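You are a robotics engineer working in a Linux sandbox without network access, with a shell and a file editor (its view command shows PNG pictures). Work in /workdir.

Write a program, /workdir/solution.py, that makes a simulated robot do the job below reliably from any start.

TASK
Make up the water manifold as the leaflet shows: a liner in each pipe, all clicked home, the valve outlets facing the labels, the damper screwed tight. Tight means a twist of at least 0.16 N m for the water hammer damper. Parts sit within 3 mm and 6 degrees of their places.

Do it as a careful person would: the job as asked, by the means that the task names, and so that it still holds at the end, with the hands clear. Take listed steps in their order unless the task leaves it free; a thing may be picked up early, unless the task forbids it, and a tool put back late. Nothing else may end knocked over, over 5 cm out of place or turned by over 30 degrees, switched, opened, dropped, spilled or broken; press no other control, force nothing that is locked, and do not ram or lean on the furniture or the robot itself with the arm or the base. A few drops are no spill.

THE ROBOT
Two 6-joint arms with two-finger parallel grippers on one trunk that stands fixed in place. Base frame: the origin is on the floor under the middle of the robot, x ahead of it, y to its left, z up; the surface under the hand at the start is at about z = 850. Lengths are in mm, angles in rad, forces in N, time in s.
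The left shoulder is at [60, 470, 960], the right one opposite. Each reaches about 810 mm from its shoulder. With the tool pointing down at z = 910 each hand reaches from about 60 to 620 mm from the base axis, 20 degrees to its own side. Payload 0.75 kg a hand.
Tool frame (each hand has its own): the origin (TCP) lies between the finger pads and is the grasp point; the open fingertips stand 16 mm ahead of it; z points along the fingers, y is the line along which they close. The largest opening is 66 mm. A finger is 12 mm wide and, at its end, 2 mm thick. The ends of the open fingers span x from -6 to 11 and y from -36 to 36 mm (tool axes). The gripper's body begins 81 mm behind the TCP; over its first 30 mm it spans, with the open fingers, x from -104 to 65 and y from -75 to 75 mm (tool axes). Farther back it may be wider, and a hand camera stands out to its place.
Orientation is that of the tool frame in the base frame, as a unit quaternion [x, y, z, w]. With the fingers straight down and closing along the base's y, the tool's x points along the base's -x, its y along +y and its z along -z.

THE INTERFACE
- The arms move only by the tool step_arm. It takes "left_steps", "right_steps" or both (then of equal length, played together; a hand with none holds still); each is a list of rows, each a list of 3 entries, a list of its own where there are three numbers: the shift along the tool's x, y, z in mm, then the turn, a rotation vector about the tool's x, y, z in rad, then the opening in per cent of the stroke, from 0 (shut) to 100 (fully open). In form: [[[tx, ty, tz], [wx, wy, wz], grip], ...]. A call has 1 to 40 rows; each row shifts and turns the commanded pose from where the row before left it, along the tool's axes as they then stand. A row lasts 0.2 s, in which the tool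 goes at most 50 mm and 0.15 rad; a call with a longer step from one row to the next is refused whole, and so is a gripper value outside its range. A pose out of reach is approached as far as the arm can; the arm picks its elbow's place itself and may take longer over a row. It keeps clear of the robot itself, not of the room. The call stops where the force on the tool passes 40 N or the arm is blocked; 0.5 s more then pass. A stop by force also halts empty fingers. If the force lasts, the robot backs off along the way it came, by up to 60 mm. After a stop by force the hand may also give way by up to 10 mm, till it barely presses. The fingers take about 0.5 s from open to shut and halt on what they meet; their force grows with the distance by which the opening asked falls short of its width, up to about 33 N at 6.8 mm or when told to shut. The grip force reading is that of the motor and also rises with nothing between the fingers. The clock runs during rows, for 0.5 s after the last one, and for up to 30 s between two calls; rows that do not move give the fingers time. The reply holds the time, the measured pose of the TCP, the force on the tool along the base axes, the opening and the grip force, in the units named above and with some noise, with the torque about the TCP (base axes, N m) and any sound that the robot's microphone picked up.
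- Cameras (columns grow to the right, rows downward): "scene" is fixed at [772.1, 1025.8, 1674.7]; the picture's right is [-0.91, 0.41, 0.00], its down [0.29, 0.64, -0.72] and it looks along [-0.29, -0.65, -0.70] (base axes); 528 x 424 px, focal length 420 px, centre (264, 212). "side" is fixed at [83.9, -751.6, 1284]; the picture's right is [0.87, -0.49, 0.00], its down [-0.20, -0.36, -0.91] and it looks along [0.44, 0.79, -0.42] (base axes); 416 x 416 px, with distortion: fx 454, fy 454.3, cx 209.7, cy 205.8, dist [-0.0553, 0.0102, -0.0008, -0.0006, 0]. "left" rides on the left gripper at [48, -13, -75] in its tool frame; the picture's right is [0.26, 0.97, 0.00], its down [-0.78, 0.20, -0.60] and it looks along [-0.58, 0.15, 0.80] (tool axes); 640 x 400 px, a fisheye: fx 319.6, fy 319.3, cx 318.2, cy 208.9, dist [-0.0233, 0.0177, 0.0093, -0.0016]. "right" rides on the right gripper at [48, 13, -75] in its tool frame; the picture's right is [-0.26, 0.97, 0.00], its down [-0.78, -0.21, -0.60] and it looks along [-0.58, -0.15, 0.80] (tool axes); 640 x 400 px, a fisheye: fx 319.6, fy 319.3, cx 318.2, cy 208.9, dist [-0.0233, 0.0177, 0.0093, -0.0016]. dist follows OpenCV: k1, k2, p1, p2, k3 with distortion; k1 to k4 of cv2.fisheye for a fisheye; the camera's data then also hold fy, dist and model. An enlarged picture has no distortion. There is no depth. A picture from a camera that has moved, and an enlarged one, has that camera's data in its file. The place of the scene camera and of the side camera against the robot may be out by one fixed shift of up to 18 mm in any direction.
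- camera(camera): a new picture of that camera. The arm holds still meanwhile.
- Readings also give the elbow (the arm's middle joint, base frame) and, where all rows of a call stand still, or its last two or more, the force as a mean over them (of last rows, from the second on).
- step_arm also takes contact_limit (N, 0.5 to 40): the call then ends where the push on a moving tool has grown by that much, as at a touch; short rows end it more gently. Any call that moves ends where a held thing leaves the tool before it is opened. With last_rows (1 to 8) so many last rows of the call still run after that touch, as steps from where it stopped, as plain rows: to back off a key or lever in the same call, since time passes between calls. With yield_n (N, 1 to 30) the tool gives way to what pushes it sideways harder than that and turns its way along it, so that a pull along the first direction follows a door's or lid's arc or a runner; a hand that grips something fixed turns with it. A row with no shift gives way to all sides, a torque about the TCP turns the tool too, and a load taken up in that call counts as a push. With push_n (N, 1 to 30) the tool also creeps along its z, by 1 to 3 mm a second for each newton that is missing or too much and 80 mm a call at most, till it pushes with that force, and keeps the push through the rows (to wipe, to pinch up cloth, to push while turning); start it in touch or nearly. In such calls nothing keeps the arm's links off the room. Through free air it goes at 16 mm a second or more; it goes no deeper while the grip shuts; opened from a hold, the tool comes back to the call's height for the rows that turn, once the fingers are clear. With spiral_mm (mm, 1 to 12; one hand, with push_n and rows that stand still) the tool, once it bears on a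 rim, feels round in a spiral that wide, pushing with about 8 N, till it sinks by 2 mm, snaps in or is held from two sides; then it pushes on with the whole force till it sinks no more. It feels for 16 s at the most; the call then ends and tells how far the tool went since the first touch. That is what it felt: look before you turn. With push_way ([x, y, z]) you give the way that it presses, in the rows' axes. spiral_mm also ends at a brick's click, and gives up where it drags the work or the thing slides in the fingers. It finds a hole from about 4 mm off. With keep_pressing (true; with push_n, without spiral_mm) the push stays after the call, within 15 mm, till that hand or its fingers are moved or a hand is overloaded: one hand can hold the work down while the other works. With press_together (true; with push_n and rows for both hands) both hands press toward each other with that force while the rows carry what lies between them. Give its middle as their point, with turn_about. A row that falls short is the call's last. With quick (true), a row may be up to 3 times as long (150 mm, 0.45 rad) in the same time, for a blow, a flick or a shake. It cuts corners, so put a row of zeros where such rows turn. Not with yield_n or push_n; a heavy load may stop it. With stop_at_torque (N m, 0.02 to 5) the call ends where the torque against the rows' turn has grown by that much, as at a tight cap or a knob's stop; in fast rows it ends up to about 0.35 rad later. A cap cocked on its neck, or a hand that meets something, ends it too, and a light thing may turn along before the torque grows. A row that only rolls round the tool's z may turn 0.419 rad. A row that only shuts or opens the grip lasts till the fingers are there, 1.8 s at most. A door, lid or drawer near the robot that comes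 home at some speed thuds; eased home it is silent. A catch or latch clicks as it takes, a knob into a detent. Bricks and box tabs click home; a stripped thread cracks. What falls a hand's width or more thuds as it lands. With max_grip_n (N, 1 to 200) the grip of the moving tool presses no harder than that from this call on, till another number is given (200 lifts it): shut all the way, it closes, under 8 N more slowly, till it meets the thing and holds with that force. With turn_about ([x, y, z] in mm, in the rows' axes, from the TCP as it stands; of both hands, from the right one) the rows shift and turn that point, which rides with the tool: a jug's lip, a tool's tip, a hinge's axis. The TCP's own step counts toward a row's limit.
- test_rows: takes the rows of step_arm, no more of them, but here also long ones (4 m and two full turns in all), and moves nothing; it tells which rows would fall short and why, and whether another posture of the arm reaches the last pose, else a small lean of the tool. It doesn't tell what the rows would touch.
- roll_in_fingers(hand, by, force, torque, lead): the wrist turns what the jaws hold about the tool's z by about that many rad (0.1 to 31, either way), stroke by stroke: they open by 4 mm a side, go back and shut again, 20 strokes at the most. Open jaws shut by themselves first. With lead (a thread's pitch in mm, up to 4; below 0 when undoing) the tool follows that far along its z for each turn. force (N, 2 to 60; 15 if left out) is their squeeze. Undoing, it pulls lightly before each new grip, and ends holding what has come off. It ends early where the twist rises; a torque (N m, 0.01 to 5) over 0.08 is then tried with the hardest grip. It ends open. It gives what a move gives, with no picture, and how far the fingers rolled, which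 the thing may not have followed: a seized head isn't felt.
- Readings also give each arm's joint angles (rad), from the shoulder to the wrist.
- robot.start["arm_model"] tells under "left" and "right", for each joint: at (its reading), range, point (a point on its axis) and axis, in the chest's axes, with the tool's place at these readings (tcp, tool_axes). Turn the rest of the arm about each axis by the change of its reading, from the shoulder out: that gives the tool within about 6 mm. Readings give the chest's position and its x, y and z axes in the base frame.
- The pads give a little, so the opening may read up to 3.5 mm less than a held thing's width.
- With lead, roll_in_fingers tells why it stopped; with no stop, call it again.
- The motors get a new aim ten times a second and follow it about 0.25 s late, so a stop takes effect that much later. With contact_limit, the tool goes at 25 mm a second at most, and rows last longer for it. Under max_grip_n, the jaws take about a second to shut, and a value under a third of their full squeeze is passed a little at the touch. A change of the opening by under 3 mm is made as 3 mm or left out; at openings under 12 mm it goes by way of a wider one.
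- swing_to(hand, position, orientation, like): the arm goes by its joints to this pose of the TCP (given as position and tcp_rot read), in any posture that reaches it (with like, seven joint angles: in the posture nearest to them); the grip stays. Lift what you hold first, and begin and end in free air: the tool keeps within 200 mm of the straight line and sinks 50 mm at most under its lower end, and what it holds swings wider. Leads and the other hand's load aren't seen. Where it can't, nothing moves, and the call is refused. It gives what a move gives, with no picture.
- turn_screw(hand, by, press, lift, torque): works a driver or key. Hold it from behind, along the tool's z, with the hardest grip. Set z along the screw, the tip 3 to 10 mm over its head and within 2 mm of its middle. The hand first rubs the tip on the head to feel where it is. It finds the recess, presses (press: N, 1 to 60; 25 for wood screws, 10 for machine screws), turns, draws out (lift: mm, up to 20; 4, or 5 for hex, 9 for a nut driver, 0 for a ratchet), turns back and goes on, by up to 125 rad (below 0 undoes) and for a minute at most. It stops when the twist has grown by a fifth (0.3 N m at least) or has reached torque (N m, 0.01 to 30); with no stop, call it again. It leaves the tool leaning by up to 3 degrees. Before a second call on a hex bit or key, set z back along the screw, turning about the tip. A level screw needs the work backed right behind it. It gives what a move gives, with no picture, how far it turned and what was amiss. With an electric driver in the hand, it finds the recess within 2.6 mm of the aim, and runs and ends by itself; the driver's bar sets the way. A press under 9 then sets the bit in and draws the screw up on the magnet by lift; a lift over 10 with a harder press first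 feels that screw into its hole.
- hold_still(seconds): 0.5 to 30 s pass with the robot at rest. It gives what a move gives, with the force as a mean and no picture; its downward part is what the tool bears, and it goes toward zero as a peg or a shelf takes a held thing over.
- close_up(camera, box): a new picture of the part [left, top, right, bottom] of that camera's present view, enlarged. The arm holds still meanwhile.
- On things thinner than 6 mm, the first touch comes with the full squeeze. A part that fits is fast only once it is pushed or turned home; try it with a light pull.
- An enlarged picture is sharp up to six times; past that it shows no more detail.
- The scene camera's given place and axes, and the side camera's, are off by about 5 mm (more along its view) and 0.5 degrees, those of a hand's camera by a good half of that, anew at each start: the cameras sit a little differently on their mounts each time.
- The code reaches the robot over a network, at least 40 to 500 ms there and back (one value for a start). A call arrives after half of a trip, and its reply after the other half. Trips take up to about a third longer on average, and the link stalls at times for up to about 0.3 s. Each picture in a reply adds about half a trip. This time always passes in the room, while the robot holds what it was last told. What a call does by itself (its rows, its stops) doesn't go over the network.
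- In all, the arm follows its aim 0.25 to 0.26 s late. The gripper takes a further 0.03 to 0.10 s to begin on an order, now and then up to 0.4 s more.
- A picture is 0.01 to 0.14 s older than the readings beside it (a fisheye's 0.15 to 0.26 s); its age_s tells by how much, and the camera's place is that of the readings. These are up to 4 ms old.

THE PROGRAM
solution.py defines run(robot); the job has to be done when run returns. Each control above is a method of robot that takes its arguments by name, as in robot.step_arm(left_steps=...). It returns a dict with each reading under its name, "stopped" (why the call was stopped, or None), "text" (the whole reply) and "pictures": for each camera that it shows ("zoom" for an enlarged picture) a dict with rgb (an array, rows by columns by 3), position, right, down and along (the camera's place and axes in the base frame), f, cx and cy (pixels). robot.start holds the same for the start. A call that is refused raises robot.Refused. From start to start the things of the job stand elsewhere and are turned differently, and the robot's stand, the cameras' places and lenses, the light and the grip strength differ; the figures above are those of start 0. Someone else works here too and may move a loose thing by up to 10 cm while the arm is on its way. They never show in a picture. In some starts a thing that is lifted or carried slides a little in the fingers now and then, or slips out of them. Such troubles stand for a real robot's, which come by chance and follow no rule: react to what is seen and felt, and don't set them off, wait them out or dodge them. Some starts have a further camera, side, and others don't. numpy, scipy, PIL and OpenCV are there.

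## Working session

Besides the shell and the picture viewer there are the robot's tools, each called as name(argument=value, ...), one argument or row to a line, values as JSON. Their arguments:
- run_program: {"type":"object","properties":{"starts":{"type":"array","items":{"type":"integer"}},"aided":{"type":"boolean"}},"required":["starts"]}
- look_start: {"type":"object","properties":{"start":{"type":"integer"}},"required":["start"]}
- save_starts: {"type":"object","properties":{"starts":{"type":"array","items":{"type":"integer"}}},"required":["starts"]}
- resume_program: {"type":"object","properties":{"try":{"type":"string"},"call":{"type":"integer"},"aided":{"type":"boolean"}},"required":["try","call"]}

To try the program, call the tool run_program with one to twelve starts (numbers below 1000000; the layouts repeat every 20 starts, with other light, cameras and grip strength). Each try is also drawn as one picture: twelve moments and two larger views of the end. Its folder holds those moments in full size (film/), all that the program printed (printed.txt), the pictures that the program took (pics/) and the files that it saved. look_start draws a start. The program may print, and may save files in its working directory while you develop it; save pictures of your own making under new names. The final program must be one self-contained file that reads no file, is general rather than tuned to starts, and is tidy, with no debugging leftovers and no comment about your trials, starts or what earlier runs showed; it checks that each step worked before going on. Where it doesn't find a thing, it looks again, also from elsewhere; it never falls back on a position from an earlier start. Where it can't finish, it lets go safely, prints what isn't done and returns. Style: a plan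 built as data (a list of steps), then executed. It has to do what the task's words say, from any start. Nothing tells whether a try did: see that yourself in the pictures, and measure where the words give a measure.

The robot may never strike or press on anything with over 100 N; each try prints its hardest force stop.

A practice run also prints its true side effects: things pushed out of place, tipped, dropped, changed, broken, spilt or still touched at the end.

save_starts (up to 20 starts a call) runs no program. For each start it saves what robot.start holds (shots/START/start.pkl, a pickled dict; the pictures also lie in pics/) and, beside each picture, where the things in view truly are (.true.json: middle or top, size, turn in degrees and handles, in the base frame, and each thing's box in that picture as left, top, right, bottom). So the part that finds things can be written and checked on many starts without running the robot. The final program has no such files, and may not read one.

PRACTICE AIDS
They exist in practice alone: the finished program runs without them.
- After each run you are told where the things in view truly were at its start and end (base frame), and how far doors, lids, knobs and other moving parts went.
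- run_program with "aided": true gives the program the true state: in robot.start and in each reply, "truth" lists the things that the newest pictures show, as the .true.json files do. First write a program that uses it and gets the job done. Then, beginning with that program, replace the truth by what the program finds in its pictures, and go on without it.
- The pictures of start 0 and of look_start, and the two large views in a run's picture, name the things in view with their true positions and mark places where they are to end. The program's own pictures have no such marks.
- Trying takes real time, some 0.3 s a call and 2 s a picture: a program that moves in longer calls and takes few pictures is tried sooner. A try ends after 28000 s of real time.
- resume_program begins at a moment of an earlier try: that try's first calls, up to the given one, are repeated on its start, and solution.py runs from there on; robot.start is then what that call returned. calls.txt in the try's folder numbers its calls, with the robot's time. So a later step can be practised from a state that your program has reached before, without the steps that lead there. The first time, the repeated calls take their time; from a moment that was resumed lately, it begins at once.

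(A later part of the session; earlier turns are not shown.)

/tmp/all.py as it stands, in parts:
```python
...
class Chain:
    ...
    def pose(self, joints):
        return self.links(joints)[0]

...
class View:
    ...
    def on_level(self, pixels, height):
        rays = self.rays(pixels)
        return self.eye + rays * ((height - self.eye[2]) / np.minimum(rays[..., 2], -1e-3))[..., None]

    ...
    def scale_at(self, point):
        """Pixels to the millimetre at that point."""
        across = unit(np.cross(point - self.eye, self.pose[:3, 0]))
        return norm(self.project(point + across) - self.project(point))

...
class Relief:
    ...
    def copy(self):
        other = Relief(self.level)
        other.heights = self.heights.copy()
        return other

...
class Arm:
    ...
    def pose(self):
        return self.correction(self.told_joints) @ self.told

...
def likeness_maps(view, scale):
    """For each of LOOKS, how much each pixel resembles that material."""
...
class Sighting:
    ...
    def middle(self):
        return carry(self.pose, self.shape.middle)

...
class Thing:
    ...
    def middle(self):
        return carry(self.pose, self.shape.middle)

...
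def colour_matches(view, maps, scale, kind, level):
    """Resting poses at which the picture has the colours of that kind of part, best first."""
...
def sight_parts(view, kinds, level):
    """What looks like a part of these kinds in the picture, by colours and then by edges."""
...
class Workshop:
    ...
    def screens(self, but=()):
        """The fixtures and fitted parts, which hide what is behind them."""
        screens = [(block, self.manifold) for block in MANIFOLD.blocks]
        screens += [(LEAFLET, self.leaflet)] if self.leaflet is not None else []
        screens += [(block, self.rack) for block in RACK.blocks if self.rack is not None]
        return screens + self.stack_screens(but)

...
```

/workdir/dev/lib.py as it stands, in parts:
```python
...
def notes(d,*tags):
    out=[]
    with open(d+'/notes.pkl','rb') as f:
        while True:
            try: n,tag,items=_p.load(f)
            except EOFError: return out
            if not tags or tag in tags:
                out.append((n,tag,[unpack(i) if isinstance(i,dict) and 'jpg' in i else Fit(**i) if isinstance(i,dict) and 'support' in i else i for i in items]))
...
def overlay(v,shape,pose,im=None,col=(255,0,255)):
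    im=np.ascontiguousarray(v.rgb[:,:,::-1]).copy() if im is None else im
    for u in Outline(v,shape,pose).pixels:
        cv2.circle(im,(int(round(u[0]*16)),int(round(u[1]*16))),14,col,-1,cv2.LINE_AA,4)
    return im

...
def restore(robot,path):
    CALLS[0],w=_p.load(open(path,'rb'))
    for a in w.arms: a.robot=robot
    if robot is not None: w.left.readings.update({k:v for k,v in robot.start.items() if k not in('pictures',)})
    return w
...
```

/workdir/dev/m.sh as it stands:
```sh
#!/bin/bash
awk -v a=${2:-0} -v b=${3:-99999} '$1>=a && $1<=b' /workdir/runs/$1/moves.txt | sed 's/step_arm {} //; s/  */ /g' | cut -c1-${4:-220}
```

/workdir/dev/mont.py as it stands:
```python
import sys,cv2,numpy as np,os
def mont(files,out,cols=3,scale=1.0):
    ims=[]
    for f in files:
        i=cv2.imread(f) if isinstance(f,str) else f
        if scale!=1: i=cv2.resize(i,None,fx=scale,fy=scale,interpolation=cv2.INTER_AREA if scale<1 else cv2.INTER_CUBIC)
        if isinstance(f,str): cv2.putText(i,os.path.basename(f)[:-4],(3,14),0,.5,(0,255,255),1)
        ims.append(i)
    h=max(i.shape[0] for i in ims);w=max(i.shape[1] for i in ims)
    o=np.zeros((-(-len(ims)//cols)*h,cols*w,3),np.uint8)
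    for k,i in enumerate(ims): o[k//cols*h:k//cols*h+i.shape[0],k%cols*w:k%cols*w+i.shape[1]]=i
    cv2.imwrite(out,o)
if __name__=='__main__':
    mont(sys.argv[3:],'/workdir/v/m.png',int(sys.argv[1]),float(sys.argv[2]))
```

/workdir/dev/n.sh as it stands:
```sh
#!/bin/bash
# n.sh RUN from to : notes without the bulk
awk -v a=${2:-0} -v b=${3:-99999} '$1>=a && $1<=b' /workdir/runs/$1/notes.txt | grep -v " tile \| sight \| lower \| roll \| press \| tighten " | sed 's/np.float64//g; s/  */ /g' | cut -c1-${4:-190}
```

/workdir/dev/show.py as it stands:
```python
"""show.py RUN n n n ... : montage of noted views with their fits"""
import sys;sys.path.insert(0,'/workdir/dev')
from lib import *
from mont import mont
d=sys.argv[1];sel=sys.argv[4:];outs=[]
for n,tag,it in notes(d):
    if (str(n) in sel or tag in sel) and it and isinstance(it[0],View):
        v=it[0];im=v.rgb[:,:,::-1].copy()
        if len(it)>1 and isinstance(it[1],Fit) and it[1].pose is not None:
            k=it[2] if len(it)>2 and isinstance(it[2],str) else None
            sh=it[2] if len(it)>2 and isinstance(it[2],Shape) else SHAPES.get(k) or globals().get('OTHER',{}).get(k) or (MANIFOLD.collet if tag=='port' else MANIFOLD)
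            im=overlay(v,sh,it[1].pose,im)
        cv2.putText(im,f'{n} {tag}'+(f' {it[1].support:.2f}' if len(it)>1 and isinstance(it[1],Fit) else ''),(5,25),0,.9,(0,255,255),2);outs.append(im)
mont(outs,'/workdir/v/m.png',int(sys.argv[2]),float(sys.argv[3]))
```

View /workdir/runs/025_start3/film.png

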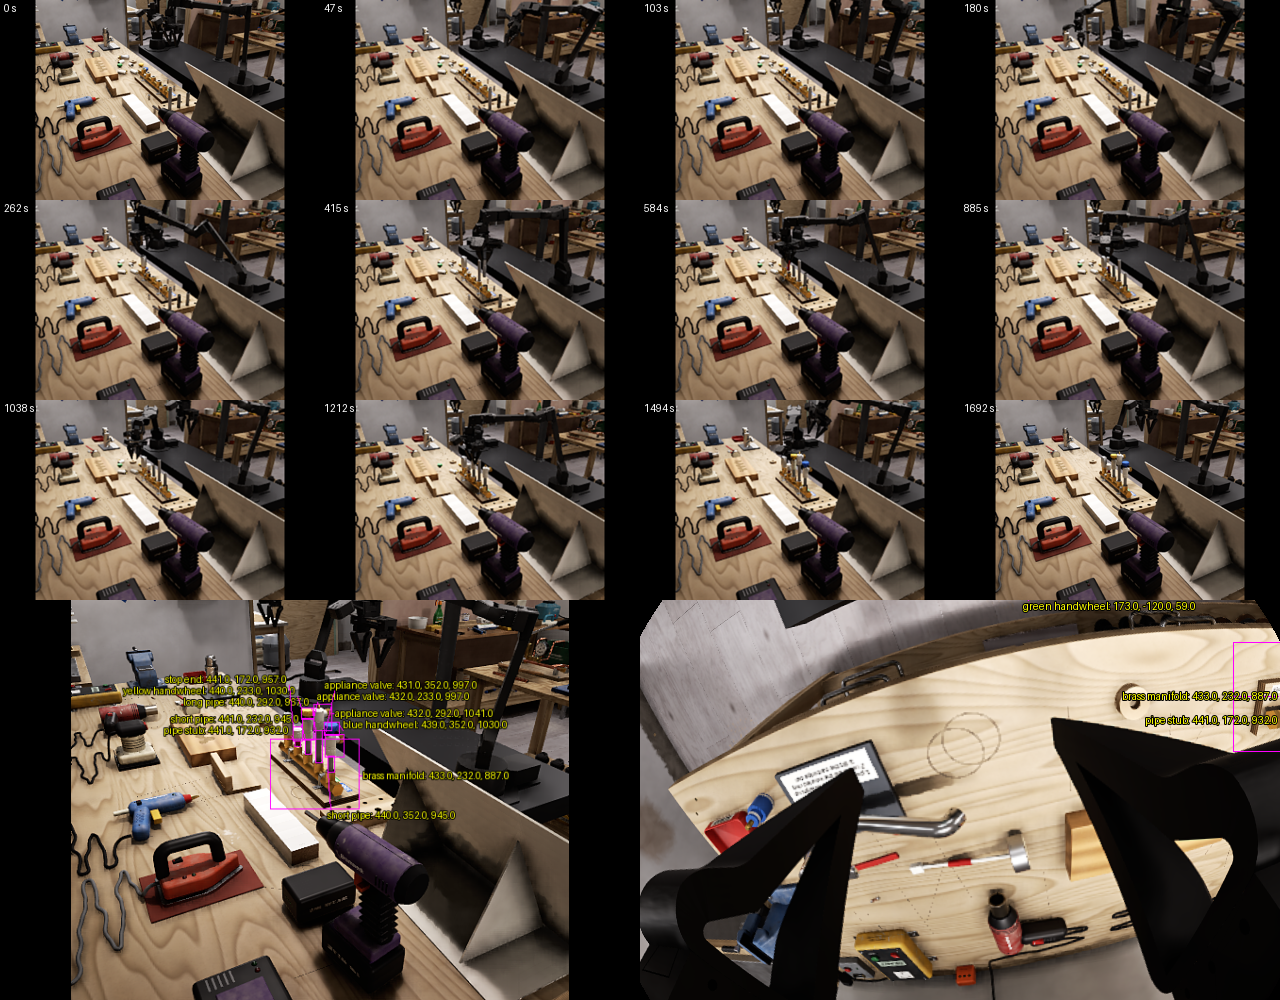

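```bash
cd /workdir; dev/n.sh 025_start3 721 770 180 | head -30; dev/m.sh 025_start3 1153 1215 170 | head -50;  dev/m.sh 025_start3 806 818 260
```

```text
721 STEP green wheel on the washer port 1464.30 cp 15 call 1153
722 hold green wheel [ 497.49 -145.12 860.43] right top 75 0 0 15 48.50 5.29
723 inspect view fit 0.83/153 green wheel [ 0.53 -0.64 24.55 -0.04 1.41 -1.84] [0.83]
724 inspect view fit 0.83/144 green wheel [-0.26 0.5 0.08 -0.03 -0.13 0.26] [0.83]
725 take green wheel 32.30 33.30 [-2.7, -0.8, 0.9]
726 seat view fit 0.86/119 green wheel [ 80.72 -160.72 0.42 0.19 -0.08 21.26] [ 0.76 -1.05 -0.67] [-0.02 0.01 -1. ]
727 set down green wheel right 1 [350 0] 30.00 1.12
728 seat view fit 0.83/118 green wheel [ 78.4 -161.37 -1.41 0.95 -1.12 20.59] [-0.42 0.85 0.16] [-0.01 0.01 -1. ]
743 hold green wheel [352.45 3.97 860.54] left top 300 0 0 15 48.50 0.10
744 inspect view fit 0.41/153 green wheel [ 0.33 -0.06 11.22 10.22 12. -1.97] [0.41]
745 TROUBLE green wheel on the washer port the green wheel is not where it was seen
748 confirm green wheel [364.61 10.53 859.47] [(0.7555391933906115), (0.44818292682392336), (0.4457879042343987), (0.6934982333304714), (0.28488908119859613), (0.5259596669585037),
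749 hold green wheel [363.26 10.95 861.86] left top 0 8 0 15 48.50 2.04
750 inspect view fit 0.78/141 green wheel [-0.79 -0.29 26.59 0.31 -0.66 -0.54] [0.78]
751 inspect view fit 0.78/135 green wheel [-0.14 0.09 20.02 -0.92 0.91 0.45] [0.78]
752 take green wheel 32.60 32.80 [4.9, -7.0, 4.0]
753 seat view fit 0.79/119 green wheel [ -68.34 -122.73 26.15 10.33 0.11 17.23] [ 0.02 0.28 -0.61] [-0.68 0. -0.73]
754 set down green wheel left 1 [320 -20] 210.00 1.48
755 seat view fit 0.78/125 green wheel [ -67.92 -122.75 26.36 10.35 0.39 16.62] [-0.62 -1.4 0.01] [-0.68 0. -0.74]
762 hold green wheel [308.41 -34.71 861.26] left top 270 0 0 15 48.50 0.18
763 inspect view fit 0.11/153 green wheel [-0.03 0.05 11.63 -2.14 2.98 0.24] [0.11]
764 TROUBLE green wheel on the washer port the green wheel is not where it was seen
1154 right 13 t 1468.8 [ 496.79 -147.8 953. ] F [-10.0, -8.5, -1.8] op 48.2 0.1 
1156 right step_arm {'contact_limit': 13.0} 10 t 1473.1 [ 501.32 -141.17 896.43] F [1.6, 0.9, 2.7] op 48.2 0.1 
1157 right 1 t 1473.9 [ 498.83 -142.61 891.14] F [3.9, 2.6, 1.7] op 48.2 0.1 
1158 right 1 t 1474.7 [ 497.55 -142.42 890.67] F [5.2, 3.5, 0.4] op 48.2 0.0 
1159 right 1 t 1475.6 [ 495.8 -143.98 890.14] F [1.7, 1.6, -1.2] op 48.2 0.0 
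1160 right 1 t 1476.4 [ 496.05 -142.76 892.91] F [-2.7, -1.8, -1.8] op 48.2 0.2 
1162 right step_arm {'contact_limit': 13.0} 5 t 1479.2 [ 500.92 -139.43 881.38] F [1.0, 0.6, 2.9] op 48.2 0.1 
1163 right 1 t 1480.0 [ 497.36 -142.49 872.73] F [0.7, 0.5, 2.9] op 48.2 0.1 
1164 right 1 t 1480.8 [ 496.51 -143.05 868.53] F [-5.5, -3.6, -0.2] op 48.2 0.0 
1165 right 1 t 1481.6 [ 497.19 -143.7 868.77] F [-10.5, -6.9, -1.6] op 48.2 0.0 
1166 right 1 t 1482.4 [ 497.33 -143.68 868.77] F [-5.6, -4.1, 0.8] op 48.2 0.1 
1167 right 1 t 1483.4 [ 497.48 -143.68 868.77] F [-2.7, -0.8, 0.9] op 32.3 33.3 
1168 right 6 t 1485.2 [ 496.08 -145.31 902.41] F [0.1, -0.4, -5.2] op 32.3 32.8 
1170 right 11 t 1490.0 [352.03 1.74 939.12] F [9.4, 16.1, 1.3] op 32.3 33.2 
1171 right 4 t 1491.4 [349.1 2.29 904.91] F [5.2, 10.4, 0.9] op 32.3 32.5 
1173 right 4 t 1493.6 [349.95 1.46 890.65] F [-0.9, -1.5, 2.6] op 32.3 33.4 
1174 right 1 t 1494.4 [349.58 -0.76 885.09] F [-5.3, -10.6, -0.7] op 32.3 33.5 
1175 right 1 t 1495.2 [350.7 0.32 882.54] F [-6.7, -11.9, -1.0] op 32.3 33.2 
1176 right 1 t 1496.0 [351.71 -0.29 882.34] F [-3.7, -5.6, 0.0] op 32.3 33.3 
1177 right 1 t 1496.9 [351.65 -0.26 877.66] F [2.9, 6.2, 1.1] op 32.3 33.2 
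1178 right 1 t 1497.7 [352.32 -0.58 873.9 ] F [4.4, 5.5, 3.5] op 32.3 32.8 
1179 right 1 t 1498.5 [350.81 -0.94 870.71] F [3.5, 6.5, 1.4] op 32.3 32.7 
1180 right 1 t 1499.3 [350.32 0.23 870.71] F [2.8, 4.1, 2.7] op 32.3 33.0 
1181 right 1 t 1500.1 [350.27 0.4 870.33] F [-0.2, -0.9, 0.2] op 32.3 32.9 
1182 right 1 t 1500.9 [349.94 0.12 869.44] F [-3.7, -6.9, 0.7] op 32.3 33.4 
1183 right 1 t 1501.7 [349.83 -0.07 869.43] F [-6.1, -10.5, 3.5] op 32.3 33.6 
1184 right 1 t 1502.5 [349.77 -0.02 869.33] F [-5.1, -9.1, 6.2] op 32.3 33.1 
1185 right 1 t 1503.3 [349.88 0.17 869.34] F [-7.2, -12.9, 8.4] op 32.3 32.3 
1186 right 1 t 1504.1 [350.05 0.32 869.34] F [-5.6, -10.5, 11.5] op 32.3 33.5 
1187 right 1 t 1505.0 [352.52 4.02 872.34] F [-4.0, -7.5, -1.0] op 32.3 33.1 
1188 right 1 t 1506.0 [353.44 5.63 873.26] F [3.7, 5.5, 0.7] op 48.4 0.0 
1189 right 5 t 1507.6 [352.29 4.26 904.38] F [0.7, 1.2, -4.5] op 48.4 0.0 
1190 right 15 t 1511.5 [ 268.76 -405.47 1151.71] F [4.1, 2.2, 4.0] op 48.4 0.0 
1191 left 9 t 1514.0 [353.76 5.16 954.1 ] F [-6.7, 11.0, -2.8] op 49.1 0.0 
1193 left 7 t 1517.3 [ 300.06 79.02 1130.04] F [5.8, -11.0, 5.3] op 66.0 0.1 
1195 left 5 t 1520.8 [ 380.82 101.52 1069.72] F [-0.5, 0.0, 2.8] op 66.0 0.1 
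1197 left 14 t 1525.9 [374.1 19.08 967.71] F [-7.2, 8.6, -2.2] op 49.1 0.0 
1198 left 2 t 1526.9 [375.19 17.99 947.7 ] F [5.4, -7.5, 2.2] op 49.1 0.1 
1200 left step_arm {'contact_limit': 13.0} 9 t 1531.0 [371.41 16.3 888.54] F [8.4, -9.2, 1.0] op 49.1 0.0 
1201 left 1 t 1531.8 [370.61 16.89 888.77] F [4.2, -6.3, -3.2] op 49.1 0.1 
1202 left 1 t 1532.6 [369.78 14.71 895.62] F [9.1, -11.9, -0.5] op 49.1 0.0 
1204 left step_arm {'contact_limit': 13.0} 5 t 1535.4 [369.22 13.38 881.97] F [5.6, -7.1, 1.6] op 49.1 0.1 
1205 left 1 t 1536.2 [366.67 11.08 879.65] F [2.5, -3.1, 2.2] op 49.1 0.1 
1206 left 1 t 1537.3 [365.67 13.85 871.63] F [-7.2, 9.5, -1.4] op 49.1 0.0 
1207 left 1 t 1538.2 [367.57 11.03 872.3 ] F [1.3, -1.4, 1.8] op 49.1 0.1 
1208 left 1 t 1539.0 [366.36 12.05 871.35] F [2.7, -4.6, 0.7] op 49.1 0.1 
1209 left 1 t 1540.0 [366.16 12.35 870.96] F [4.9, -7.0, 4.0] op 32.6 32.8 
1210 left 5 t 1541.6 [363.9 15.99 890.13] F [1.7, -3.6, -3.7] op 32.6 32.8 
1212 left 30 t 1550.1 [325.16 -18.41 954.54] F [0.9, -1.3, 2.3] op 32.6 32.5 
1213 left 4 t 1551.5 [324.43 -18.4 900.06] F [0.6, -0.8, 2.7] op 32.6 33.5 
806 right step_arm {'contact_limit': 13.0} 10 t 1042.0 [451.41 -16.99 894.61] F [2.6, 3.4, 2.6] op 35.0 0.0 
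807 right 1 t 1042.8 [449.98 -18.58 891.59] F [-7.7, -9.9, -0.9] op 35.0 0.0 
808 right 1 t 1043.6 [449.29 -19. 890.81] F [-1.1, -0.4, 0.6] op 35.0 0.0 
809 right 1 t 1044.6 [450.24 -17.91 893.22] F [1.3, 2.5, 1.2] op 35.0 0.0 
811 right step_arm {'contact_limit': 13.0} 6 t 1047.5 [454.62 -15.57 871.53] F [-6.1, -6.4, 1.9] op 35.0 0.1 
812 right 1 t 1048.4 [456.42 -15.49 869.63] F [2.6, 3.8, 1.7] op 35.0 0.0 
813 right 1 t 1049.2 [455.72 -16.46 866.83] F [6.2, 8.8, 6.2] op 35.0 0.7 
814 right 1 t 1050.0 [454.76 -18.22 866.98] F [-7.7, -8.8, -0.9] op 35.0 0.0 
815 right 1 t 1050.8 [455.93 -17.34 869.85] F [-8.3, -10.2, -1.3] op 35.0 0.1 
816 right 1 t 1051.8 [456.25 -17.5 869.73] F [-7.3, -8.6, 0.5] op 23.8 32.9 
817 right 5 t 1054.0 [455.92 -18.87 890.11] F [0.9, 1.4, 0.5] op 0.0 25.6 STOP stopped in row 5 (right hand): the held thing left the tool; the commanded pose is now the measured one stopped in row 5 (right hand): the held thing left the tool; the commanded po
818 right 3 t 1055.3 [455.91 -18.86 890.01] F [0.7, 1.3, 0.2] op 0.0 25.8 
```

```bash
cd /workdir; dev/m.sh 025_start3 1213 1226 170; a=$(grep "STEP blue wheel" runs/025_start1/notes.txt | head -1 | cut -d' ' -f1); dev/n.sh 025_start1 $a $((a+45)) 170 | head -24; echo; dev/n.sh 025_start8 40 135 190 | head -60
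```

```text
1213 left 4 t 1551.5 [324.43 -18.4 900.06] F [0.6, -0.8, 2.7] op 32.6 33.5 
1215 left 4 t 1553.8 [324.15 -19.5 877.03] F [1.4, -0.8, 2.0] op 32.6 32.8 
1216 left 1 t 1554.6 [323.71 -18.96 873.9 ] F [-4.8, 4.9, 0.7] op 32.6 33.1 
1217 left 1 t 1555.4 [323.39 -18.82 871.54] F [-3.2, 3.4, 1.5] op 32.6 32.9 
1218 left 1 t 1556.4 [323.85 -19.41 869.63] F [1.0, -1.8, 2.5] op 32.6 33.2 
1219 left 1 t 1557.2 [323.88 -19.41 869.4 ] F [4.2, -3.2, 5.5] op 32.6 32.3 
1220 left 1 t 1558.0 [324.04 -19.66 869.4 ] F [5.3, -4.5, 9.8] op 32.3 32.9 
1221 left 1 t 1558.8 [313.1 -32.79 886.13] F [-2.2, 1.8, -1.5] op 32.6 32.9 
1222 left 1 t 1559.8 [313.11 -33.42 887.69] F [1.3, -0.6, -1.8] op 48.4 0.1 heard: thud
1223 left 5 t 1561.5 [312.41 -32.68 927.03] F [1.7, -1.5, -2.9] op 48.4 0.1 
1224 left 13 t 1564.9 [306.34 -36.24 987.4 ] F [-5.9, 12.8, -4.8] op 48.4 0.0 
1225 left 2 t 1566.1 [308.03 -36.31 937.01] F [9.0, -18.0, 2.1] op 48.4 0.1 
657 STEP blue wheel on the sink port 1329.10 cp 13 call 1029
658 hold blue wheel [422.83 51.77 864.15] left top 45 0 0 20 37.50 3.38
659 inspect view fit 0.81/153 blue wheel [-0.05 0.92 25.36 -0.55 -1.12 -1.88] [0.81]
660 inspect view fit 0.81/146 blue wheel [-0.18 0.64 -1.44 -0.27 -0.07 1.98] [0.81]
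661 blocked [ -0.9 -0.84 -12.92] [0.41, 0.5, 0.04] [-0.01, 0.12, 0.03] 0.57 [0.5, -1.2, 9.2] [-0.7 0.71 0.02]
662 TROUBLE blue wheel on the sink port a finger met something beside the blue wheel
663 hold blue wheel [422.9 50.53 864.23] left top 315 0 0 20 42.50 5.80
664 inspect view fit 0.38/153 blue wheel [ 0.31 0.15 11.75 11.4 8.48 -0.94] [0.38]
665 TROUBLE blue wheel on the sink port the blue wheel is not where it was seen
668 confirm blue wheel [426.19 61.77 868.62] [(0.6127525681971108), (0.6954725723776829)] [array([426.49, 61.9 , 869.48])]
669 hold blue wheel [426.49 61.9 869.48] left side 180 0 0 9 48.50 11.32
670 inspect view fit 0.75/134 blue wheel [ 0.49 -0.19 -2.43 -0.09 -0.03 0.78] [0.75]
671 inspect view fit 0.78/137 blue wheel [-0.04 -0.01 -0.88 0.43 -0.85 0.18] [0.78]
672 take blue wheel 32.20 33.00 [5.2, -5.5, 0.4]
673 seat view fit 0.82/130 blue wheel [124.7 3.73 125.94 -6.58 -0.94 5.2 ] [-0.08 0.93 0.23] [ 1. -0. 0.01]
674 meeting foot 0 0
675 set down blue wheel left 0 [240 30] 150.00 2.00
676 seat view fit 0.82/127 blue wheel [124.57 4.22 125.81 -6.66 -0.02 5.43] [ 2. 0.43 -0.88] [ 1. -0. 0.01]
684 hold blue wheel [241.02 27.51 869.45] right side 180 0 0 9 48.50 8.06
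685 inspect view fit 0.76/135 blue wheel [ 0.38 0.96 11.85 -0.06 3.82 0.96] [0.76]
686 inspect view fit 0.74/135 blue wheel [0.04 0.03 1.29 0.33 0.14 0.24] [0.74]
687 take blue wheel 32.50 33.30 [-1.3, -5.9, -0.4]
688 seat view fit 0.80/128 blue wheel [-115.51 20.99 -116.46 -6.73 1.12 6.35] [-0.2 -0.27 0.94] [1. 0. 0.01]
689 meeting top 4 423 [[ -0.28 0.84 -0.47] [ 329.04 -73.84 1019.29]]

42 leaflet fit 0.82/363 [228.64 415.45 853.11] view
43 rack fit 0.77/272 [327.52 364.6 851.27]
45 confirm liner [232.48 216.7 868.75] [(0.8614057204736494)] []
47 confirm liner [232.48 216.7 868.75] [(0.8614057204736494), (0.7962381855093714)] [array([232.73, 217.04, 865.47])]
48 things liner 0.87 [425. 239. 865.] 0; liner 0.85 [445. 362. 865.] 1; valve 0.81 [ 392. -171. 865.] 90; stop end 0.81 [ 426. -304. 865.] 89; liner 0.80 [330. 284. 865.] 0; valve 0.80 [ 367
49 STEP damper on the damper port 157.80 cp 0 call 98
50 hold damper [ 386.62 -378.58 868.12] right side 0 0 0 36 48.00 8.78
51 inspect view fit 0.75/210 damper [ 0.47 0.38 -0.32 -0.24 1.5 -0.57] [0.75]
52 inspect view fit 0.10/194 damper [ 2.73 -4.49 19.86 3.78 2.27 -0.88] [0.1]
53 TROUBLE damper on the damper port the damper is not where it was seen
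56 confirm damper [ 321.92 -416.78 865.96] [(0.5207567903160061), (0.6850916968047209)] [array([ 321.95, -416.09, 868.12])]
57 hold damper [ 321.95 -416.09 868.12] right side 0 0 0 36 48.00 9.00
58 inspect view fit 0.76/209 damper [-0.36 -0.44 0.6 -0.02 0.18 0.58] [0.76]
59 inspect view fit 0.86/204 damper [-0.19 0.21 1.38 0.26 0.86 0.55] [0.86]
60 take damper 30.80 32.60 [2.2, -0.6, 0.0]
61 seat view fit 0.89/177 damper [-32.35 -85.72 32.43 36.21 0.54 7.03] [-0.5 -0.15 -0.77] [-1. -0.01 -0. ]
62 meeting foot 0 0
63 set down damper right 0 [240 -60] 60.00 1.85
64 seat view fit 0.87/176 damper [-31.9 -85.97 32.64 35.71 0.39 6.26] [ 0. -0.14 0.1 ] [-1. -0.01 -0. ]
70 hold damper [240.36 -58.99 868.23] left side 180 0 0 36 48.00 3.36
71 inspect view fit 0.79/198 damper [ 0.19 0.47 -0.26 -1.13 -0.9 0.8 ] [0.79]
72 inspect view fit 0.81/191 damper [ 0.16 0.08 -0.11 -0.75 -0.02 -0.46] [0.81]
73 take damper 30.80 32.80 [-0.7, -1.9, 4.0]
74 seat view fit 0.78/167 damper [-103.63 37.49 -103.82 -35.8 -0.82 5.07] [ 0.37 -0.22 0.07] [1. 0. 0.02]
75 meeting top 4 654 [[ -0.28 -0.84 -0.46] [ 319.36 61.58 1043.15]]
76 seat view fit 0.85/168 damper [-102.6 38.13 -104.07 -35.44 -1.04 5.14] [-0.21 1.79 1.12] [ 1. -0. 0.]
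77 taker view fit 0.87/92 damper [ 0.08 -0.35 20. -1.32 -1.13 1.02]
78 taker view fit 0.87/100 damper [ 0.03 0.32 39.74 -1.16 -0.14 0.49]
79 take damper 30.80 33.20 [2.1, 5.8, 5.0]
80 seat view fit 0.93/98 damper [ 16.9 179.16 0.03 -1.03 -0.25 67.27] [-0.42 0.36 0.05] [ 0. 0. -1.]
81 yaw 270.00 -0.54
82 seat view fit 0.93/98 damper [ 16.72 179. 0.35 -1.45 0.11 67.32] [ 0.8 -0.64 -0.36] [ 0. 0. -1.]
83 target view fit 0.63/103 [-0.05 0.05 -0. -0.37 1.19 1.35]
99 regrip view fit 0.93/110 damper [-0.59 1.03 0.81] [-0.59 1.03 8.81]
100 take damper 30.80 33.30 [-2.6, -2.3, -2.7]
107 regrip view fit 0.93/104 damper [ 0.35 -0.27 0.06] [-0.24 0.76 8.87]
108 take damper 30.80 33.40 [1.8, 4.3, 6.5]
115 regrip view fit 0.87/108 damper [-0.02 0.26 -0.17] [-0.26 1.02 8.71]
116 take damper 30.80 33.40 [1.4, 3.0, 0.4]
123 regrip view fit 0.89/106 damper [-0.47 0.08 0.21] [-0.73 1.1 8.91]
124 take damper 30.80 32.80 [6.9, 8.7, -0.4]
131 regrip view fit 0.88/106 damper [ 0.2 0.22 -0.05] [-0.54 1.32 8.86]
132 take damper 30.80 32.90 [3.2, 7.1, 5.7]
```

```bash
cd /workdir; awk '$1>=84 && $1<=124' runs/025_start8/notes.txt | sed 's/  */ /g' | cut -c1-150; grep " regrip " runs/025_start8/notes.txt | awk '{print $NF}' | tr '\n' ' '; for s in 0 1 3 9 12; do echo;  grep " regrip " runs/025_start$s/notes.txt | awk '{print $NF=="]"?$(NF-1):$NF}' | tr '\n' ' '; done;  python3 dev/show.py runs/025_start8 3 0.6 83 99 123
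```

```text
84 lower [-2.73 -4.31 3.77] [-5.6, -8.4, -0.5] [-0.61 0.44 -0.35]
85 lower [ 0.82 -0.26 1.41] [-0.8, -1.0, -0.5] [ 0.12 0.05 -0.1 ]
86 lower [1.23 0.33 1.34] [-0.9, -0.1, 0.9] [ 0.21 -0.03 -0.02]
87 lower [1.11 0.72 1.55] [-1.6, -3.7, -0.6] [ 0.21 -0.03 -0.02]
88 lower [1.01 0.62 1.45] [2.2, 4.9, 2.2] [ 0.21 -0.03 -0.02]
89 lower [-1.72 0.36 0.92] [-2.2, -3.3, -0.9] [-0.44 -0.04 -0.03]
90 lower [-1.76 0.23 0.92] [1.4, 0.1, 0.8] [-0.45 -0.04 -0.03]
91 lower [1.1 0.44 0.94] [2.6, 4.2, 1.5] [ 0.2 -0.03 -0.03]
92 lower [ 0.04 -0.07 -4.49] [5.7, 8.9, 1.7] [0.12 0.21 0.04]
93 roll 2.99 [348.8 -36.78 990.03] [0.3, -0.2, 0.8] [0.04, -0.1, 0.07] False
94 roll 2.99 [348.8 -36.78 990.03] [0.2, -1.1, 2.7] [0.05, -0.13, 0.01] False
95 roll 3.00 [348.81 -36.84 990.03] [-3.2, -4.3, 0.3] [0.2, -0.54, 0.05] False
96 roll 3.00 [348.89 -36.71 990.13] [-4.8, -5.0, 0.7] [0.13, -0.56, 0.02] False
97 roll 3.00 [348.9 -36.7 990.13] [-3.9, -3.8, 0.4] [0.06, -0.53, 0.02] False
98 roll 3.00 [348.92 -36.8 989.95] [1.8, 4.9, 4.2] [-0.3, -0.43, 0.05] False
99 regrip view fit 0.93/110 damper [-0.59 1.03 0.81] [-0.59 1.03 8.81]
100 take damper 30.80 33.30 [-2.6, -2.3, -2.7]
101 roll 3.00 [347.45 -39.55 983.64] [2.2, 5.3, 6.5] [-0.09, -0.29, 0.04] False
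102 roll 3.00 [347.44 -39.58 983.66] [2.4, 6.2, 7.8] [-0.36, -0.4, 0.06] False
103 roll 3.00 [347.45 -39.57 983.56] [2.8, 7.0, 8.0] [-0.42, -0.39, 0.03] False
104 roll 3.00 [347.46 -39.55 983.56] [2.8, 7.1, 8.2] [-0.35, -0.35, 0.06] False
105 roll 3.00 [347.43 -39.61 983.58] [3.8, 8.6, 9.3] [-0.39, -0.35, 0.03] False
106 roll 3.00 [347.46 -39.46 983.58] [1.0, 4.8, 6.9] [-0.3, -0.48, 0.07] False
107 regrip view fit 0.93/104 damper [ 0.35 -0.27 0.06] [-0.24 0.76 8.87]
108 take damper 30.80 33.40 [1.8, 4.3, 6.5]
109 roll 3.01 [349.13 -36.16 982.15] [-4.8, -6.2, 3.1] [0.11, -0.02, -0.02] False
110 roll 3.01 [349.13 -36.16 982.15] [-3.3, -4.5, 4.4] [0.08, 0.0, -0.05] False
111 roll 3.01 [349.11 -36.15 982.15] [-4.4, -4.1, 3.1] [0.1, -0.05, 0.03] False
112 roll 3.01 [349.11 -36.15 982.15] [-2.8, -2.2, 5.4] [0.01, -0.06, 0.01] False
113 roll 3.01 [349.13 -36.08 982.14] [-6.6, -7.9, 1.7] [0.13, -0.13, 0.0] False
114 roll 3.01 [349.12 -36.19 982.05] [-1.6, 1.5, 6.8] [-0.48, -0.34, 0.05] False
115 regrip view fit 0.87/108 damper [-0.02 0.26 -0.17] [-0.26 1.02 8.71]
116 take damper 30.80 33.40 [1.4, 3.0, 0.4]
117 roll 3.01 [348.51 -36.47 980.84] [6.6, 12.7, 10.1] [-0.31, -0.05, -0.02] False
118 roll 3.01 [348.51 -36.47 980.84] [4.5, 7.3, 7.0] [-0.25, -0.12, -0.03] False
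119 roll 3.01 [348.49 -36.4 980.95] [-3.8, -3.7, 0.6] [0.07, -0.57, 0.01] False
120 roll 3.01 [348.59 -36.4 980.95] [0.5, 2.4, 1.8] [-0.06, -0.55, -0.02] False
121 roll 3.01 [348.59 -36.4 980.95] [0.4, 4.3, 2.7] [-0.1, -0.53, -0.02] False
122 roll 3.01 [348.63 -36.46 980.85] [1.4, 4.3, 3.9] [-0.37, -0.46, 0.05] False
123 regrip view fit 0.89/106 damper [-0.47 0.08 0.21] [-0.73 1.1 8.91]
124 take damper 30.80 32.80 [6.9, 8.7, -0.4]
8.81] 8.87] 8.71] 8.91] 8.86] 8.92] 8.88] 8.95] 8.81] 8.69] 8.51] 10.03] 8.89] 8.64] 8.66] 8.84] 8.39] 8.71] 8.57] 8.72] 8.67] ] ] 8.55] 8.38] 8.77] 8.59] 8.55] 8.65] 8.63] 8.53] 8.84] 8.39] 8.55] 8.49] 8.67] ] 8.26] 8.47] 8.39] 8.48] 8.48] 8.41] 8.48] 8.41] 8.56] 8.28] 8.48] 8.22] ] 8.29] 8.32] 8.41] 8.26] 8.13] 8.42] ] 8.35] 8.24] 8.15] 8.15] 8.24] 8.27] 8.09] 8.15] 8.52] 8.09] 8.42] 8.18] 7.97] 8.14] ] 8.07] 8.09] 8.01] 8.15] 8.13] 7.84] 8.33] 8.01] 7.96] 8.09] 8.08] 8.07] ] 8.07] 8.09] 7.83] 7.95] 8.09] 7.68] 8.26] 7.89] 7.94] 7.96] 8.12] 7.92] 7.89] 7.82] 7.48] ] 7.92] ] 7.91] 7.87] 7.89] 7.68] 7.89] 
5.53] 4.46] 3.1 1.25] -0.2 
5.63] 4.61] 3.34] 1.99] 0.57] 
6.23] 4.77] 3.69] 2.32] 0.79] 
6.4 5.48] 4.12] 2.62] 1.47] 
5.73] 5.05] 3.79] 2.39] 1.18] 
```

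View /workdir/v/m.png

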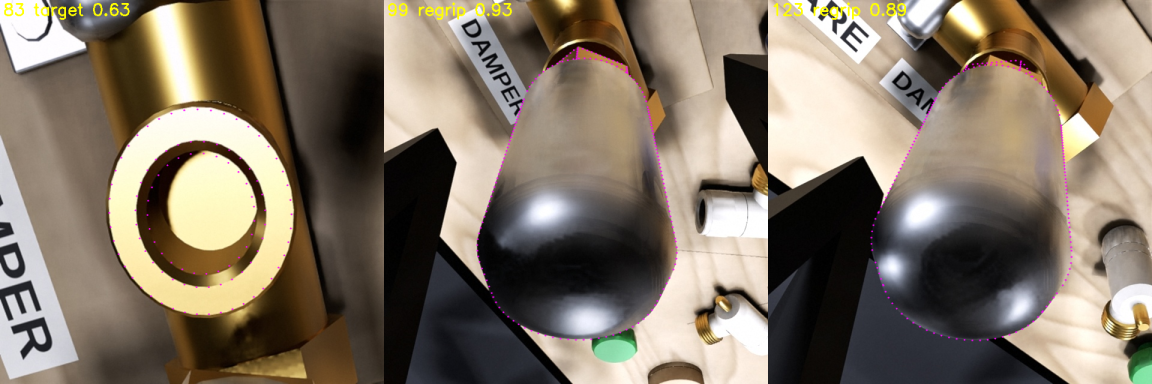

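```bash
cd /workdir; dev/n.sh 025_start12 30 400 420 | grep -v "regrip\|take\|seat\|taker" | head -50 | cut -c1-420; grep " draw " runs/025_start12/notes.txt | sed 's/  */ /g'
```

```text
42 leaflet fit 0.76/503 [300.19 455.24 849.69] view
43 rack fit 0.00/0 None
45 confirm long pipe [463.47 407.64 929.66] [(0.6749004563972789)] []
47 confirm long pipe [463.47 407.64 929.66] [(0.6749004563972789)] []
49 confirm long pipe [461.86 406.15 928.49] [(0.5817436050672454)] []
51 confirm long pipe [461.86 406.15 928.49] [(0.5817436050672454)] []
53 confirm long pipe [630.32 58.52 864.03] [(0.41429862624500496)] []
55 confirm long pipe [630.32 58.52 864.03] [(0.41429862624500496), (0.3606623817169938)] []
57 confirm long pipe [630.11 54.11 864.01] [(0.3760454645077815)] []
59 confirm long pipe [630.11 54.11 864.01] [(0.3760454645077815), (0.4445469999841248), (0.3713812697146988)] []
61 confirm short pipe [417.14 406.76 907.28] [(0.772169252737478)] []
63 confirm short pipe [417.14 406.76 907.28] [(0.772169252737478)] []
65 confirm short pipe [418.52 407.76 909.47] [(0.7191008655586089)] []
67 confirm short pipe [418.52 407.76 909.47] [(0.7191008655586089)] []
69 confirm short pipe [372.44 407.22 908.32] [(0.707342229002147), (0.284390770807653)] []
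71 confirm short pipe [372.44 407.22 908.32] [(0.707342229002147), (0.284390770807653)] []
73 confirm short pipe [484.07 417.9 904.55] [(0.4381398930524767)] []
75 confirm short pipe [484.07 417.9 904.55] [(0.4381398930524767)] []
77 confirm short pipe [631.57 49.34 862.19] [(0.3263360315613061)] []
79 confirm short pipe [631.57 49.34 862.19] [(0.3263360315613061)] []
80 things liner 0.89 [291. 16. 864.] 1; liner 0.89 [281. 407. 864.] 2; liner 0.87 [309. 214. 864.] 0; pipe stub 0.84 [304. 294. 858.] 90; stop end 0.81 [ 464. -144. 863.] 89; green wheel 0.80 [304. -76. 862.] 1; liner 0.79 [374. 351. 864.] 1; valve 0.76 [471. 61. 863.] 90; blue wheel 0.71 [474. 124. 862.] 0; yellow wheel 0.69 [480. 222. 862.] 0; valve 0.67 [ 406. -383. 863.] 90; valve 0.65 [460. -18. 863.] 90; damper
81 STEP damper on the damper port 212.30 cp 0 call 139
82 draw [20.35 -8.08 0.03] [-0.01 -0.01 8. ] [0.5, 1.2, 5.3] 27.70
83 draw [19.75 -8.01 -0.63] [0.77 1.02 7.11] [11.5, -14.5, 5.8] 27.80
84 draw [15.9 -5.78 -0.99] [0.52 1.3 5.17] [15.2, -17.9, 3.5] 28.00
85 draw [10.05 -1.56 -2.01] [0.43 1.42 2.57] [12.4, -17.1, 2.2] 28.60
86 draw [ 4.93 1.87 -2.64] [0.25 1.45 0.46] [10.4, -17.1, 1.0] 29.00
87 draw [ 3.94 2.44 -2.7 ] [0.16 1.38 0.13] [9.2, -18.0, 1.0] 28.80
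88 draw [ 3.55 2.61 -2.69] [ 0.16 1.38 -0.03] [7.8, -18.2, 0.8] 28.80
89 draw [ 1.97 3.23 -2.76] [-0. 1.57 -0.6 ] [6.2, -19.3, 2.8] 29.00
90 draw [ 1.43 3.51 -2.75] [-0.16 1.75 -0.76] [0.2, -12.1, 0.3] 29.00
91 spot view fit 0.88/476
92 drawn [ 0. 0. 5.18 -5.87 -1.25 0. ]
93 hold damper [ 327.12 -221.21 866.5 ] right side 180 0 0 36 48.00 3.57
94 inspect view fit 0.73/198 damper [ 0.46 -0.03 20.74 2.38 -0.72 -1.77] [0.73]
95 inspect view fit 0.80/187 damper [-0.61 -0.64 0.02 0.71 -0.75 -0.28] [0.8]
98 meeting top 4 608 [[ -0.4 0.76 -0.51] [ 321.74 -62.39 1045.43]]
104 yaw 90.00 -0.44
106 target view fit 0.80/103 [ 0.03 0.03 -0. 0.16 0.04 1.26]
113 TROUBLE damper on the damper port the damper met the rim
114 yaw 75.00 -0.38
116 target view fit 0.77/103 [ 0.03 0.02 0. -0.08 0.05 1.16]
166 base view fit 0.90/255 [-0.03 -0.04 -1.02 -2.5 0.07 -0.03]
167 fitted view fit 0.95/118 damper [-0.04 0.27 -1.72 0.05 0.5 0.71] [0.95, 0.9, 0.5, 0.5] True
168 STEP long pipe on the washer port 424.00 cp 1 call 301
185 confirm long pipe [462.94 404.15 930.98] [(0.6003593398593174)] []
187 confirm long pipe [462.94 404.15 930.98] [(0.6003593398593174)] []
82 draw [20.35 -8.08 0.03] [-0.01 -0.01 8. ] [0.5, 1.2, 5.3] 27.70
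83 draw [19.75 -8.01 -0.63] [0.77 1.02 7.11] [11.5, -14.5, 5.8] 27.80
84 draw [15.9 -5.78 -0.99] [0.52 1.3 5.17] [15.2, -17.9, 3.5] 28.00
85 draw [10.05 -1.56 -2.01] [0.43 1.42 2.57] [12.4, -17.1, 2.2] 28.60
86 draw [ 4.93 1.87 -2.64] [0.25 1.45 0.46] [10.4, -17.1, 1.0] 29.00
87 draw [ 3.94 2.44 -2.7 ] [0.16 1.38 0.13] [9.2, -18.0, 1.0] 28.80
88 draw [ 3.55 2.61 -2.69] [ 0.16 1.38 -0.03] [7.8, -18.2, 0.8] 28.80
89 draw [ 1.97 3.23 -2.76] [-0. 1.57 -0.6 ] [6.2, -19.3, 2.8] 29.00
90 draw [ 1.43 3.51 -2.75] [-0.16 1.75 -0.76] [0.2, -12.1, 0.3] 29.00
```

```bash
cd /workdir; a=$(grep "STEP liner on the spare" runs/025_start9/notes.txt | head -1 | cut -d' ' -f1); grep " things \| rack " runs/025_start9/notes.txt | cut -c1-400; dev/n.sh 025_start9 $a 9999 170 | head -50
```

```text
46 rack fit 0.63/276 [330.85 402.22 848.72]
59 things stop end 0.93 [ 418. -194.  863.] 89; valve 0.83 [ 315. -394.  862.] 90; green wheel 0.82 [ 260. -201.  861.] 0; valve 0.80 [403. -92. 862.] 90; liner 0.80 [432.  64. 863.] 1; liner 0.80 [439. 189. 863.] 1; blue wheel 0.79 [ 323. -103.  861.] 1; pipe stub 0.77 [438. 347. 857.] 89; liner 0.73 [258. 189. 863.] 0; damper 0.72 [ 399. -330.  866.] 90; valve 0.71 [244.  52. 862.] 91; short pip
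458 STEP liner on the spare port 1003.40 cp 8 call 710
459 hold liner [ 496.62 -585.51 888.02] right side 180 16 0 5 30.00 14.20
460 inspect view fit 0.76/102 liner [-0.36 2.41 0.02 -1.99 0.29 8.91] [0.76, 0.77]
461 hold liner [ 497.41 -594.29 889.9 ] right side 180 0 0 5 30.00 16.35
462 inspect view fit 0.73/149 liner [-0.39 6.36 0. 0.01 -0.21 6.73] [0.73, 0.78]
463 inspect view fit 0.71/148 liner [-0.41 5.11 -0.02 6.31 -0.52 1.63] [0.71, 0.78]
464 take liner 0.00 26.40 [-2.4, 1.8, 0.7]
465 TROUBLE liner on the spare port the jaws did not get the liner
466 hold liner [ 497.24 -601.79 880.87] right side 180 16 0 5 30.00 19.20
467 inspect view fit 0.77/102 liner [-0.15 0.56 -0.02 -4.03 0.14 -6.66] [0.77, 0.73]
468 inspect view fit 0.76/102 liner [-0.12 1.14 -0.01 3.58 -0.05 1.94] [0.76, 0.72]
469 take liner 0.00 25.80 [-0.1, -0.5, -1.7]
470 TROUBLE liner on the spare port the jaws did not get the liner
471 TROUBLE liner on the spare port no hand gets at the liner
474 confirm liner [ 617.06 -547.83 857.73] [(0.5159053853820491)] []
476 confirm liner [ 617.06 -547.83 857.73] [(0.5159053853820491), (0.4169278630034161)] [array([ 606.73, -548.95, 874.76])]
477 hold liner [ 606.73 -548.95 874.76] right side 180 -8 0 5 30.00 9.49
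478 inspect view fit 0.42/102 liner [-176.53 0.21 1.91 -1.09 -0.13 20.92] [0.32, 0.42]
479 TROUBLE liner on the spare port the liner is not where it was seen
482 confirm liner [ 502.34 -633.84 853.87] [(0.41286073396767536), (0.3664682114752197)] []
484 confirm liner [ 502.34 -633.84 853.87] [(0.41286073396767536), (0.3664682114752197)] []
486 confirm liner [ 496.93 -563.21 855.98] [(0.3538060014084739), (0.30072302452870425)] []
488 confirm liner [ 496.93 -563.21 855.98] [(0.3538060014084739), (0.30072302452870425), (0.29522983799718805), (0.6085709010015258), (0.4025109650106799), (0.49602533695
489 hold liner [ 498.43 -561.44 861.76] right side 0 -16 0 1 30.00 7.97
490 inspect view fit 0.52/102 liner [-7.35 -0.85 0.34 0.23 -2.77 1.74] [0.52, 0.32]
491 inspect view fit 0.53/100 liner [ 0.07 -3.3 -0. -0.78 0.78 0.28] [0.53, 0.29]
492 take liner 3.80 32.40 [2.3, -0.6, 4.9]
493 TROUBLE liner on the spare port the jaws did not get the liner
494 hold liner [ 498.13 -563.09 863.41] right side 180 16 0 5 30.00 10.70
495 inspect view fit 0.66/77 liner [ 3.47 2.12 -0.34 2.39 0.59 24.09] [0.66, 0.46]
496 hold liner [ 500.8 -587.17 863.95] right side 180 0 0 5 30.00 14.59
497 inspect view fit 0.72/103 liner [178.86 0.12 0.72 -1.63 -1.73 24.91] [0.54, 0.72]
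498 hold liner [ 498.69 -585.36 865.28] right side 180 0 0 5 30.00 16.83
499 inspect view fit 0.64/111 liner [-1.35 -0.06 -0.11 0.08 -2.69 -1.25] [0.64, 0.68]
500 inspect view fit 0.71/101 liner [177.26 -0.36 -1.04 -8.91 0.42 26.21] [0.52, 0.71]
501 hold liner [ 501.36 -585.85 874.41] right side 180 0 0 5 30.00 18.41
502 inspect view fit 0.74/103 liner [-175.89 0.43 4.15 -8.65 -4.38 32.48] [0.57, 0.74]
503 TROUBLE liner on the spare port the liner does not look the same twice
504 TROUBLE liner on the spare port no hand gets at the liner
507 confirm liner [ 505.79 -624.96 855.69] [(0.5351522164830239), (0.384273612848992), (0.40891457156550504)] []
509 confirm liner [ 505.79 -624.96 855.69] [(0.5351522164830239), (0.384273612848992), (0.40891457156550504), (0.3874697239471027)] [array([ 503.37, -625.55, 861.76])]
510 hold liner [ 503.37 -625.55 861.76] right side 180 0 0 5 30.00 11.04
511 inspect view fit 0.46/148 liner [-1.67 3.19 0.04 -0.56 -2.77 -0.08] [0.46, 0.44]
512 inspect view fit 0.40/148 liner [-1.51 3.93 -0.01 -0.78 -0.59 -0.27] [0.4, 0.46]
513 TROUBLE liner on the spare port the liner is not where it was seen
516 confirm liner [ 501.13 -561.72 856.2 ] [(0.37362879389271353), (0.3003254514538772)] []
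518 confirm liner [ 501.13 -561.72 856.2 ] [(0.37362879389271353), (0.3003254514538772), (0.518548971731565), (0.4221364911902597)] [array([ 499.68, -562.19, 861.76])]
519 hold liner [ 499.68 -562.19 861.76] right side 180 16 0 5 30.00 8.68
520 inspect view fit 0.50/101 liner [ 1.08 0.48 -0.06 -0.37 -0.03 -1.83] [0.5, 0.46]
521 inspect view fit 0.50/97 liner [ 0.48 0.66 -0.02 0.03 0.62 -0.34] [0.5, 0.47]
```

```bash
cd /workdir; python3 - <<'E'
import sys;sys.path.insert(0,'dev')
from lib import *
from mont import mont
outs=[]
for d,ns in (('025_start12',(44,46,60,68)),('025_start9',(460,462,490,511))):
    for n,tag,it in notes('runs/'+d):
        if n in ns and isinstance(it[0],View):
            im=it[0].rgb[:,:,::-1].copy()
            if isinstance(it[1],Fit): im=overlay(it[0],SHAPES['liner'],it[1].pose,im)
            cv2.putText(im,f'{n} {tag}',(5,25),0,.9,(0,255,255),2);outs.append(im)
mont(outs,'v/m.png',4,0.5)
E
```

```text
(no output)
```

View /workdir/v/m.png

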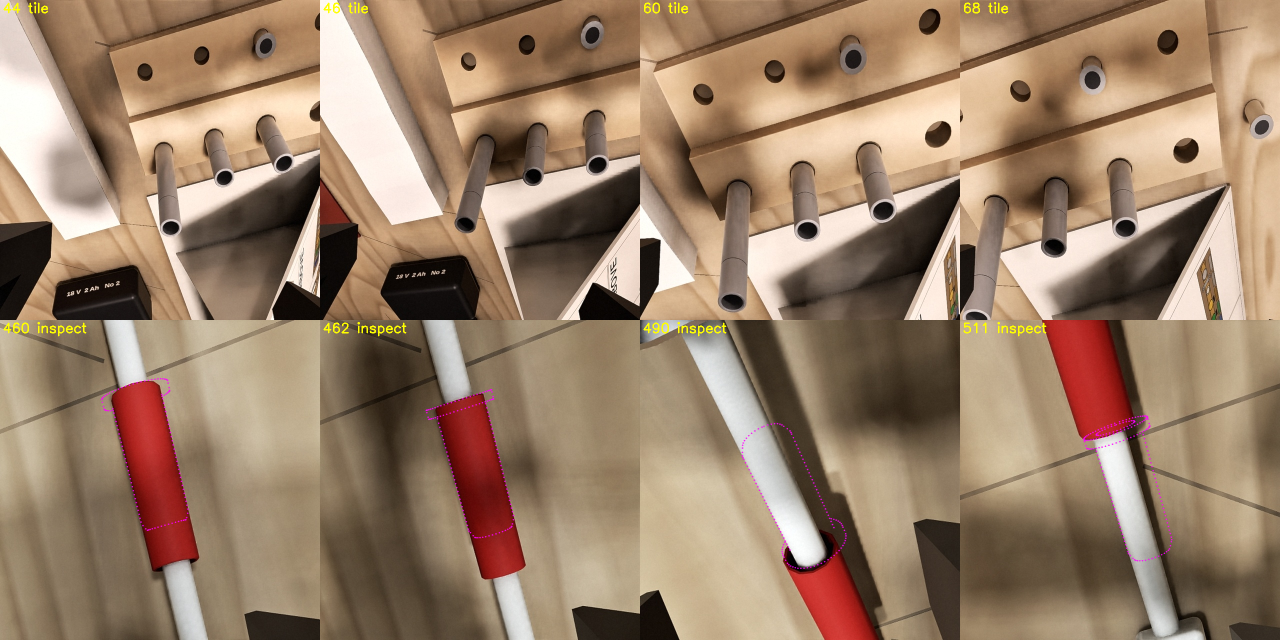

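```bash
cd /workdir; for s in 0 1 3 8 9 12; do grep " things " runs/025_start$s/notes.txt | tr ';' '\n' | awk '{for(i=1;i<=NF;i++) if($i ~ /^0\.[0-9][0-9]$/ && $i<0.68) {print; break}}' | tr '\n' ';'; echo; done; python3 - <<'E'
import sys;sys.path.insert(0,'dev')
from lib import *
shop=restore(None,'runs/025_start12/cp_0.pkl')
for n,tag,it in notes('runs/025_start12','tile'):
    if n in (44,46,60,68):
        v=it[0];v.arm.wood=shop.left.wood
        for scr in ([],shop.screens()):
            v.screens=scr
            scale=v.scale_at(v.on_level(v.size/2,shop.level));maps=likeness_maps(v,scale)
            print(n,v.eye.round(),len(scr),[(k[:5],s.middle.round().tolist(),round(s.colour,2)) for k in('long pipe','short pipe') for s in colour_matches(v,maps,scale,k,shop.level) if s.pose[2,2]>.9],[(s.kind[:5],s.middle.round().tolist(),round(s.colour,2),round(s.support,2)) for s in sight_parts(v,['long pipe','short pipe'],shop.level)])
E
```

```text
 long pipe 0.58 [392. 405. 921.] 0;
 short pipe 0.58 [333. 449. 901.] 0; long pipe 0.56 [377. 451. 923.] 0;
 long pipe 0.60 [483. 499. 919.] 0; pipe stub 0.59 [529. 519. 857.] 90;
 valve 0.67 [ 317. -163.  883.] 0; short pipe 0.65 [350. 362. 900.] 0;
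 short pipe 0.59 [309. 404. 898.] 0; short pipe 0.57 [353. 405. 898.] 1; liner 0.42 [ 495. -558.  875.] 86;
 valve 0.67 [ 406. -383.  863.] 90; valve 0.65 [460. -18. 863.] 90; damper 0.46 [ 327. -221.  866.] 90;
44 [ 435.  251. 1185.] 0 [] []
44 [ 435.  251. 1185.] 3 [] []
46 [ 378.  263. 1177.] 0 [] []
46 [ 378.  263. 1177.] 3 [] []
60 [ 384.  249. 1160.] 0 [] []
60 [ 384.  249. 1160.] 3 [] []
68 [ 343.  250. 1157.] 0 [('long ', [486.0, 444.0, 926.0], np.float64(0.46))] []
68 [ 343.  250. 1157.] 3 [('long ', [486.0, 444.0, 926.0], np.float64(0.46))] []
```

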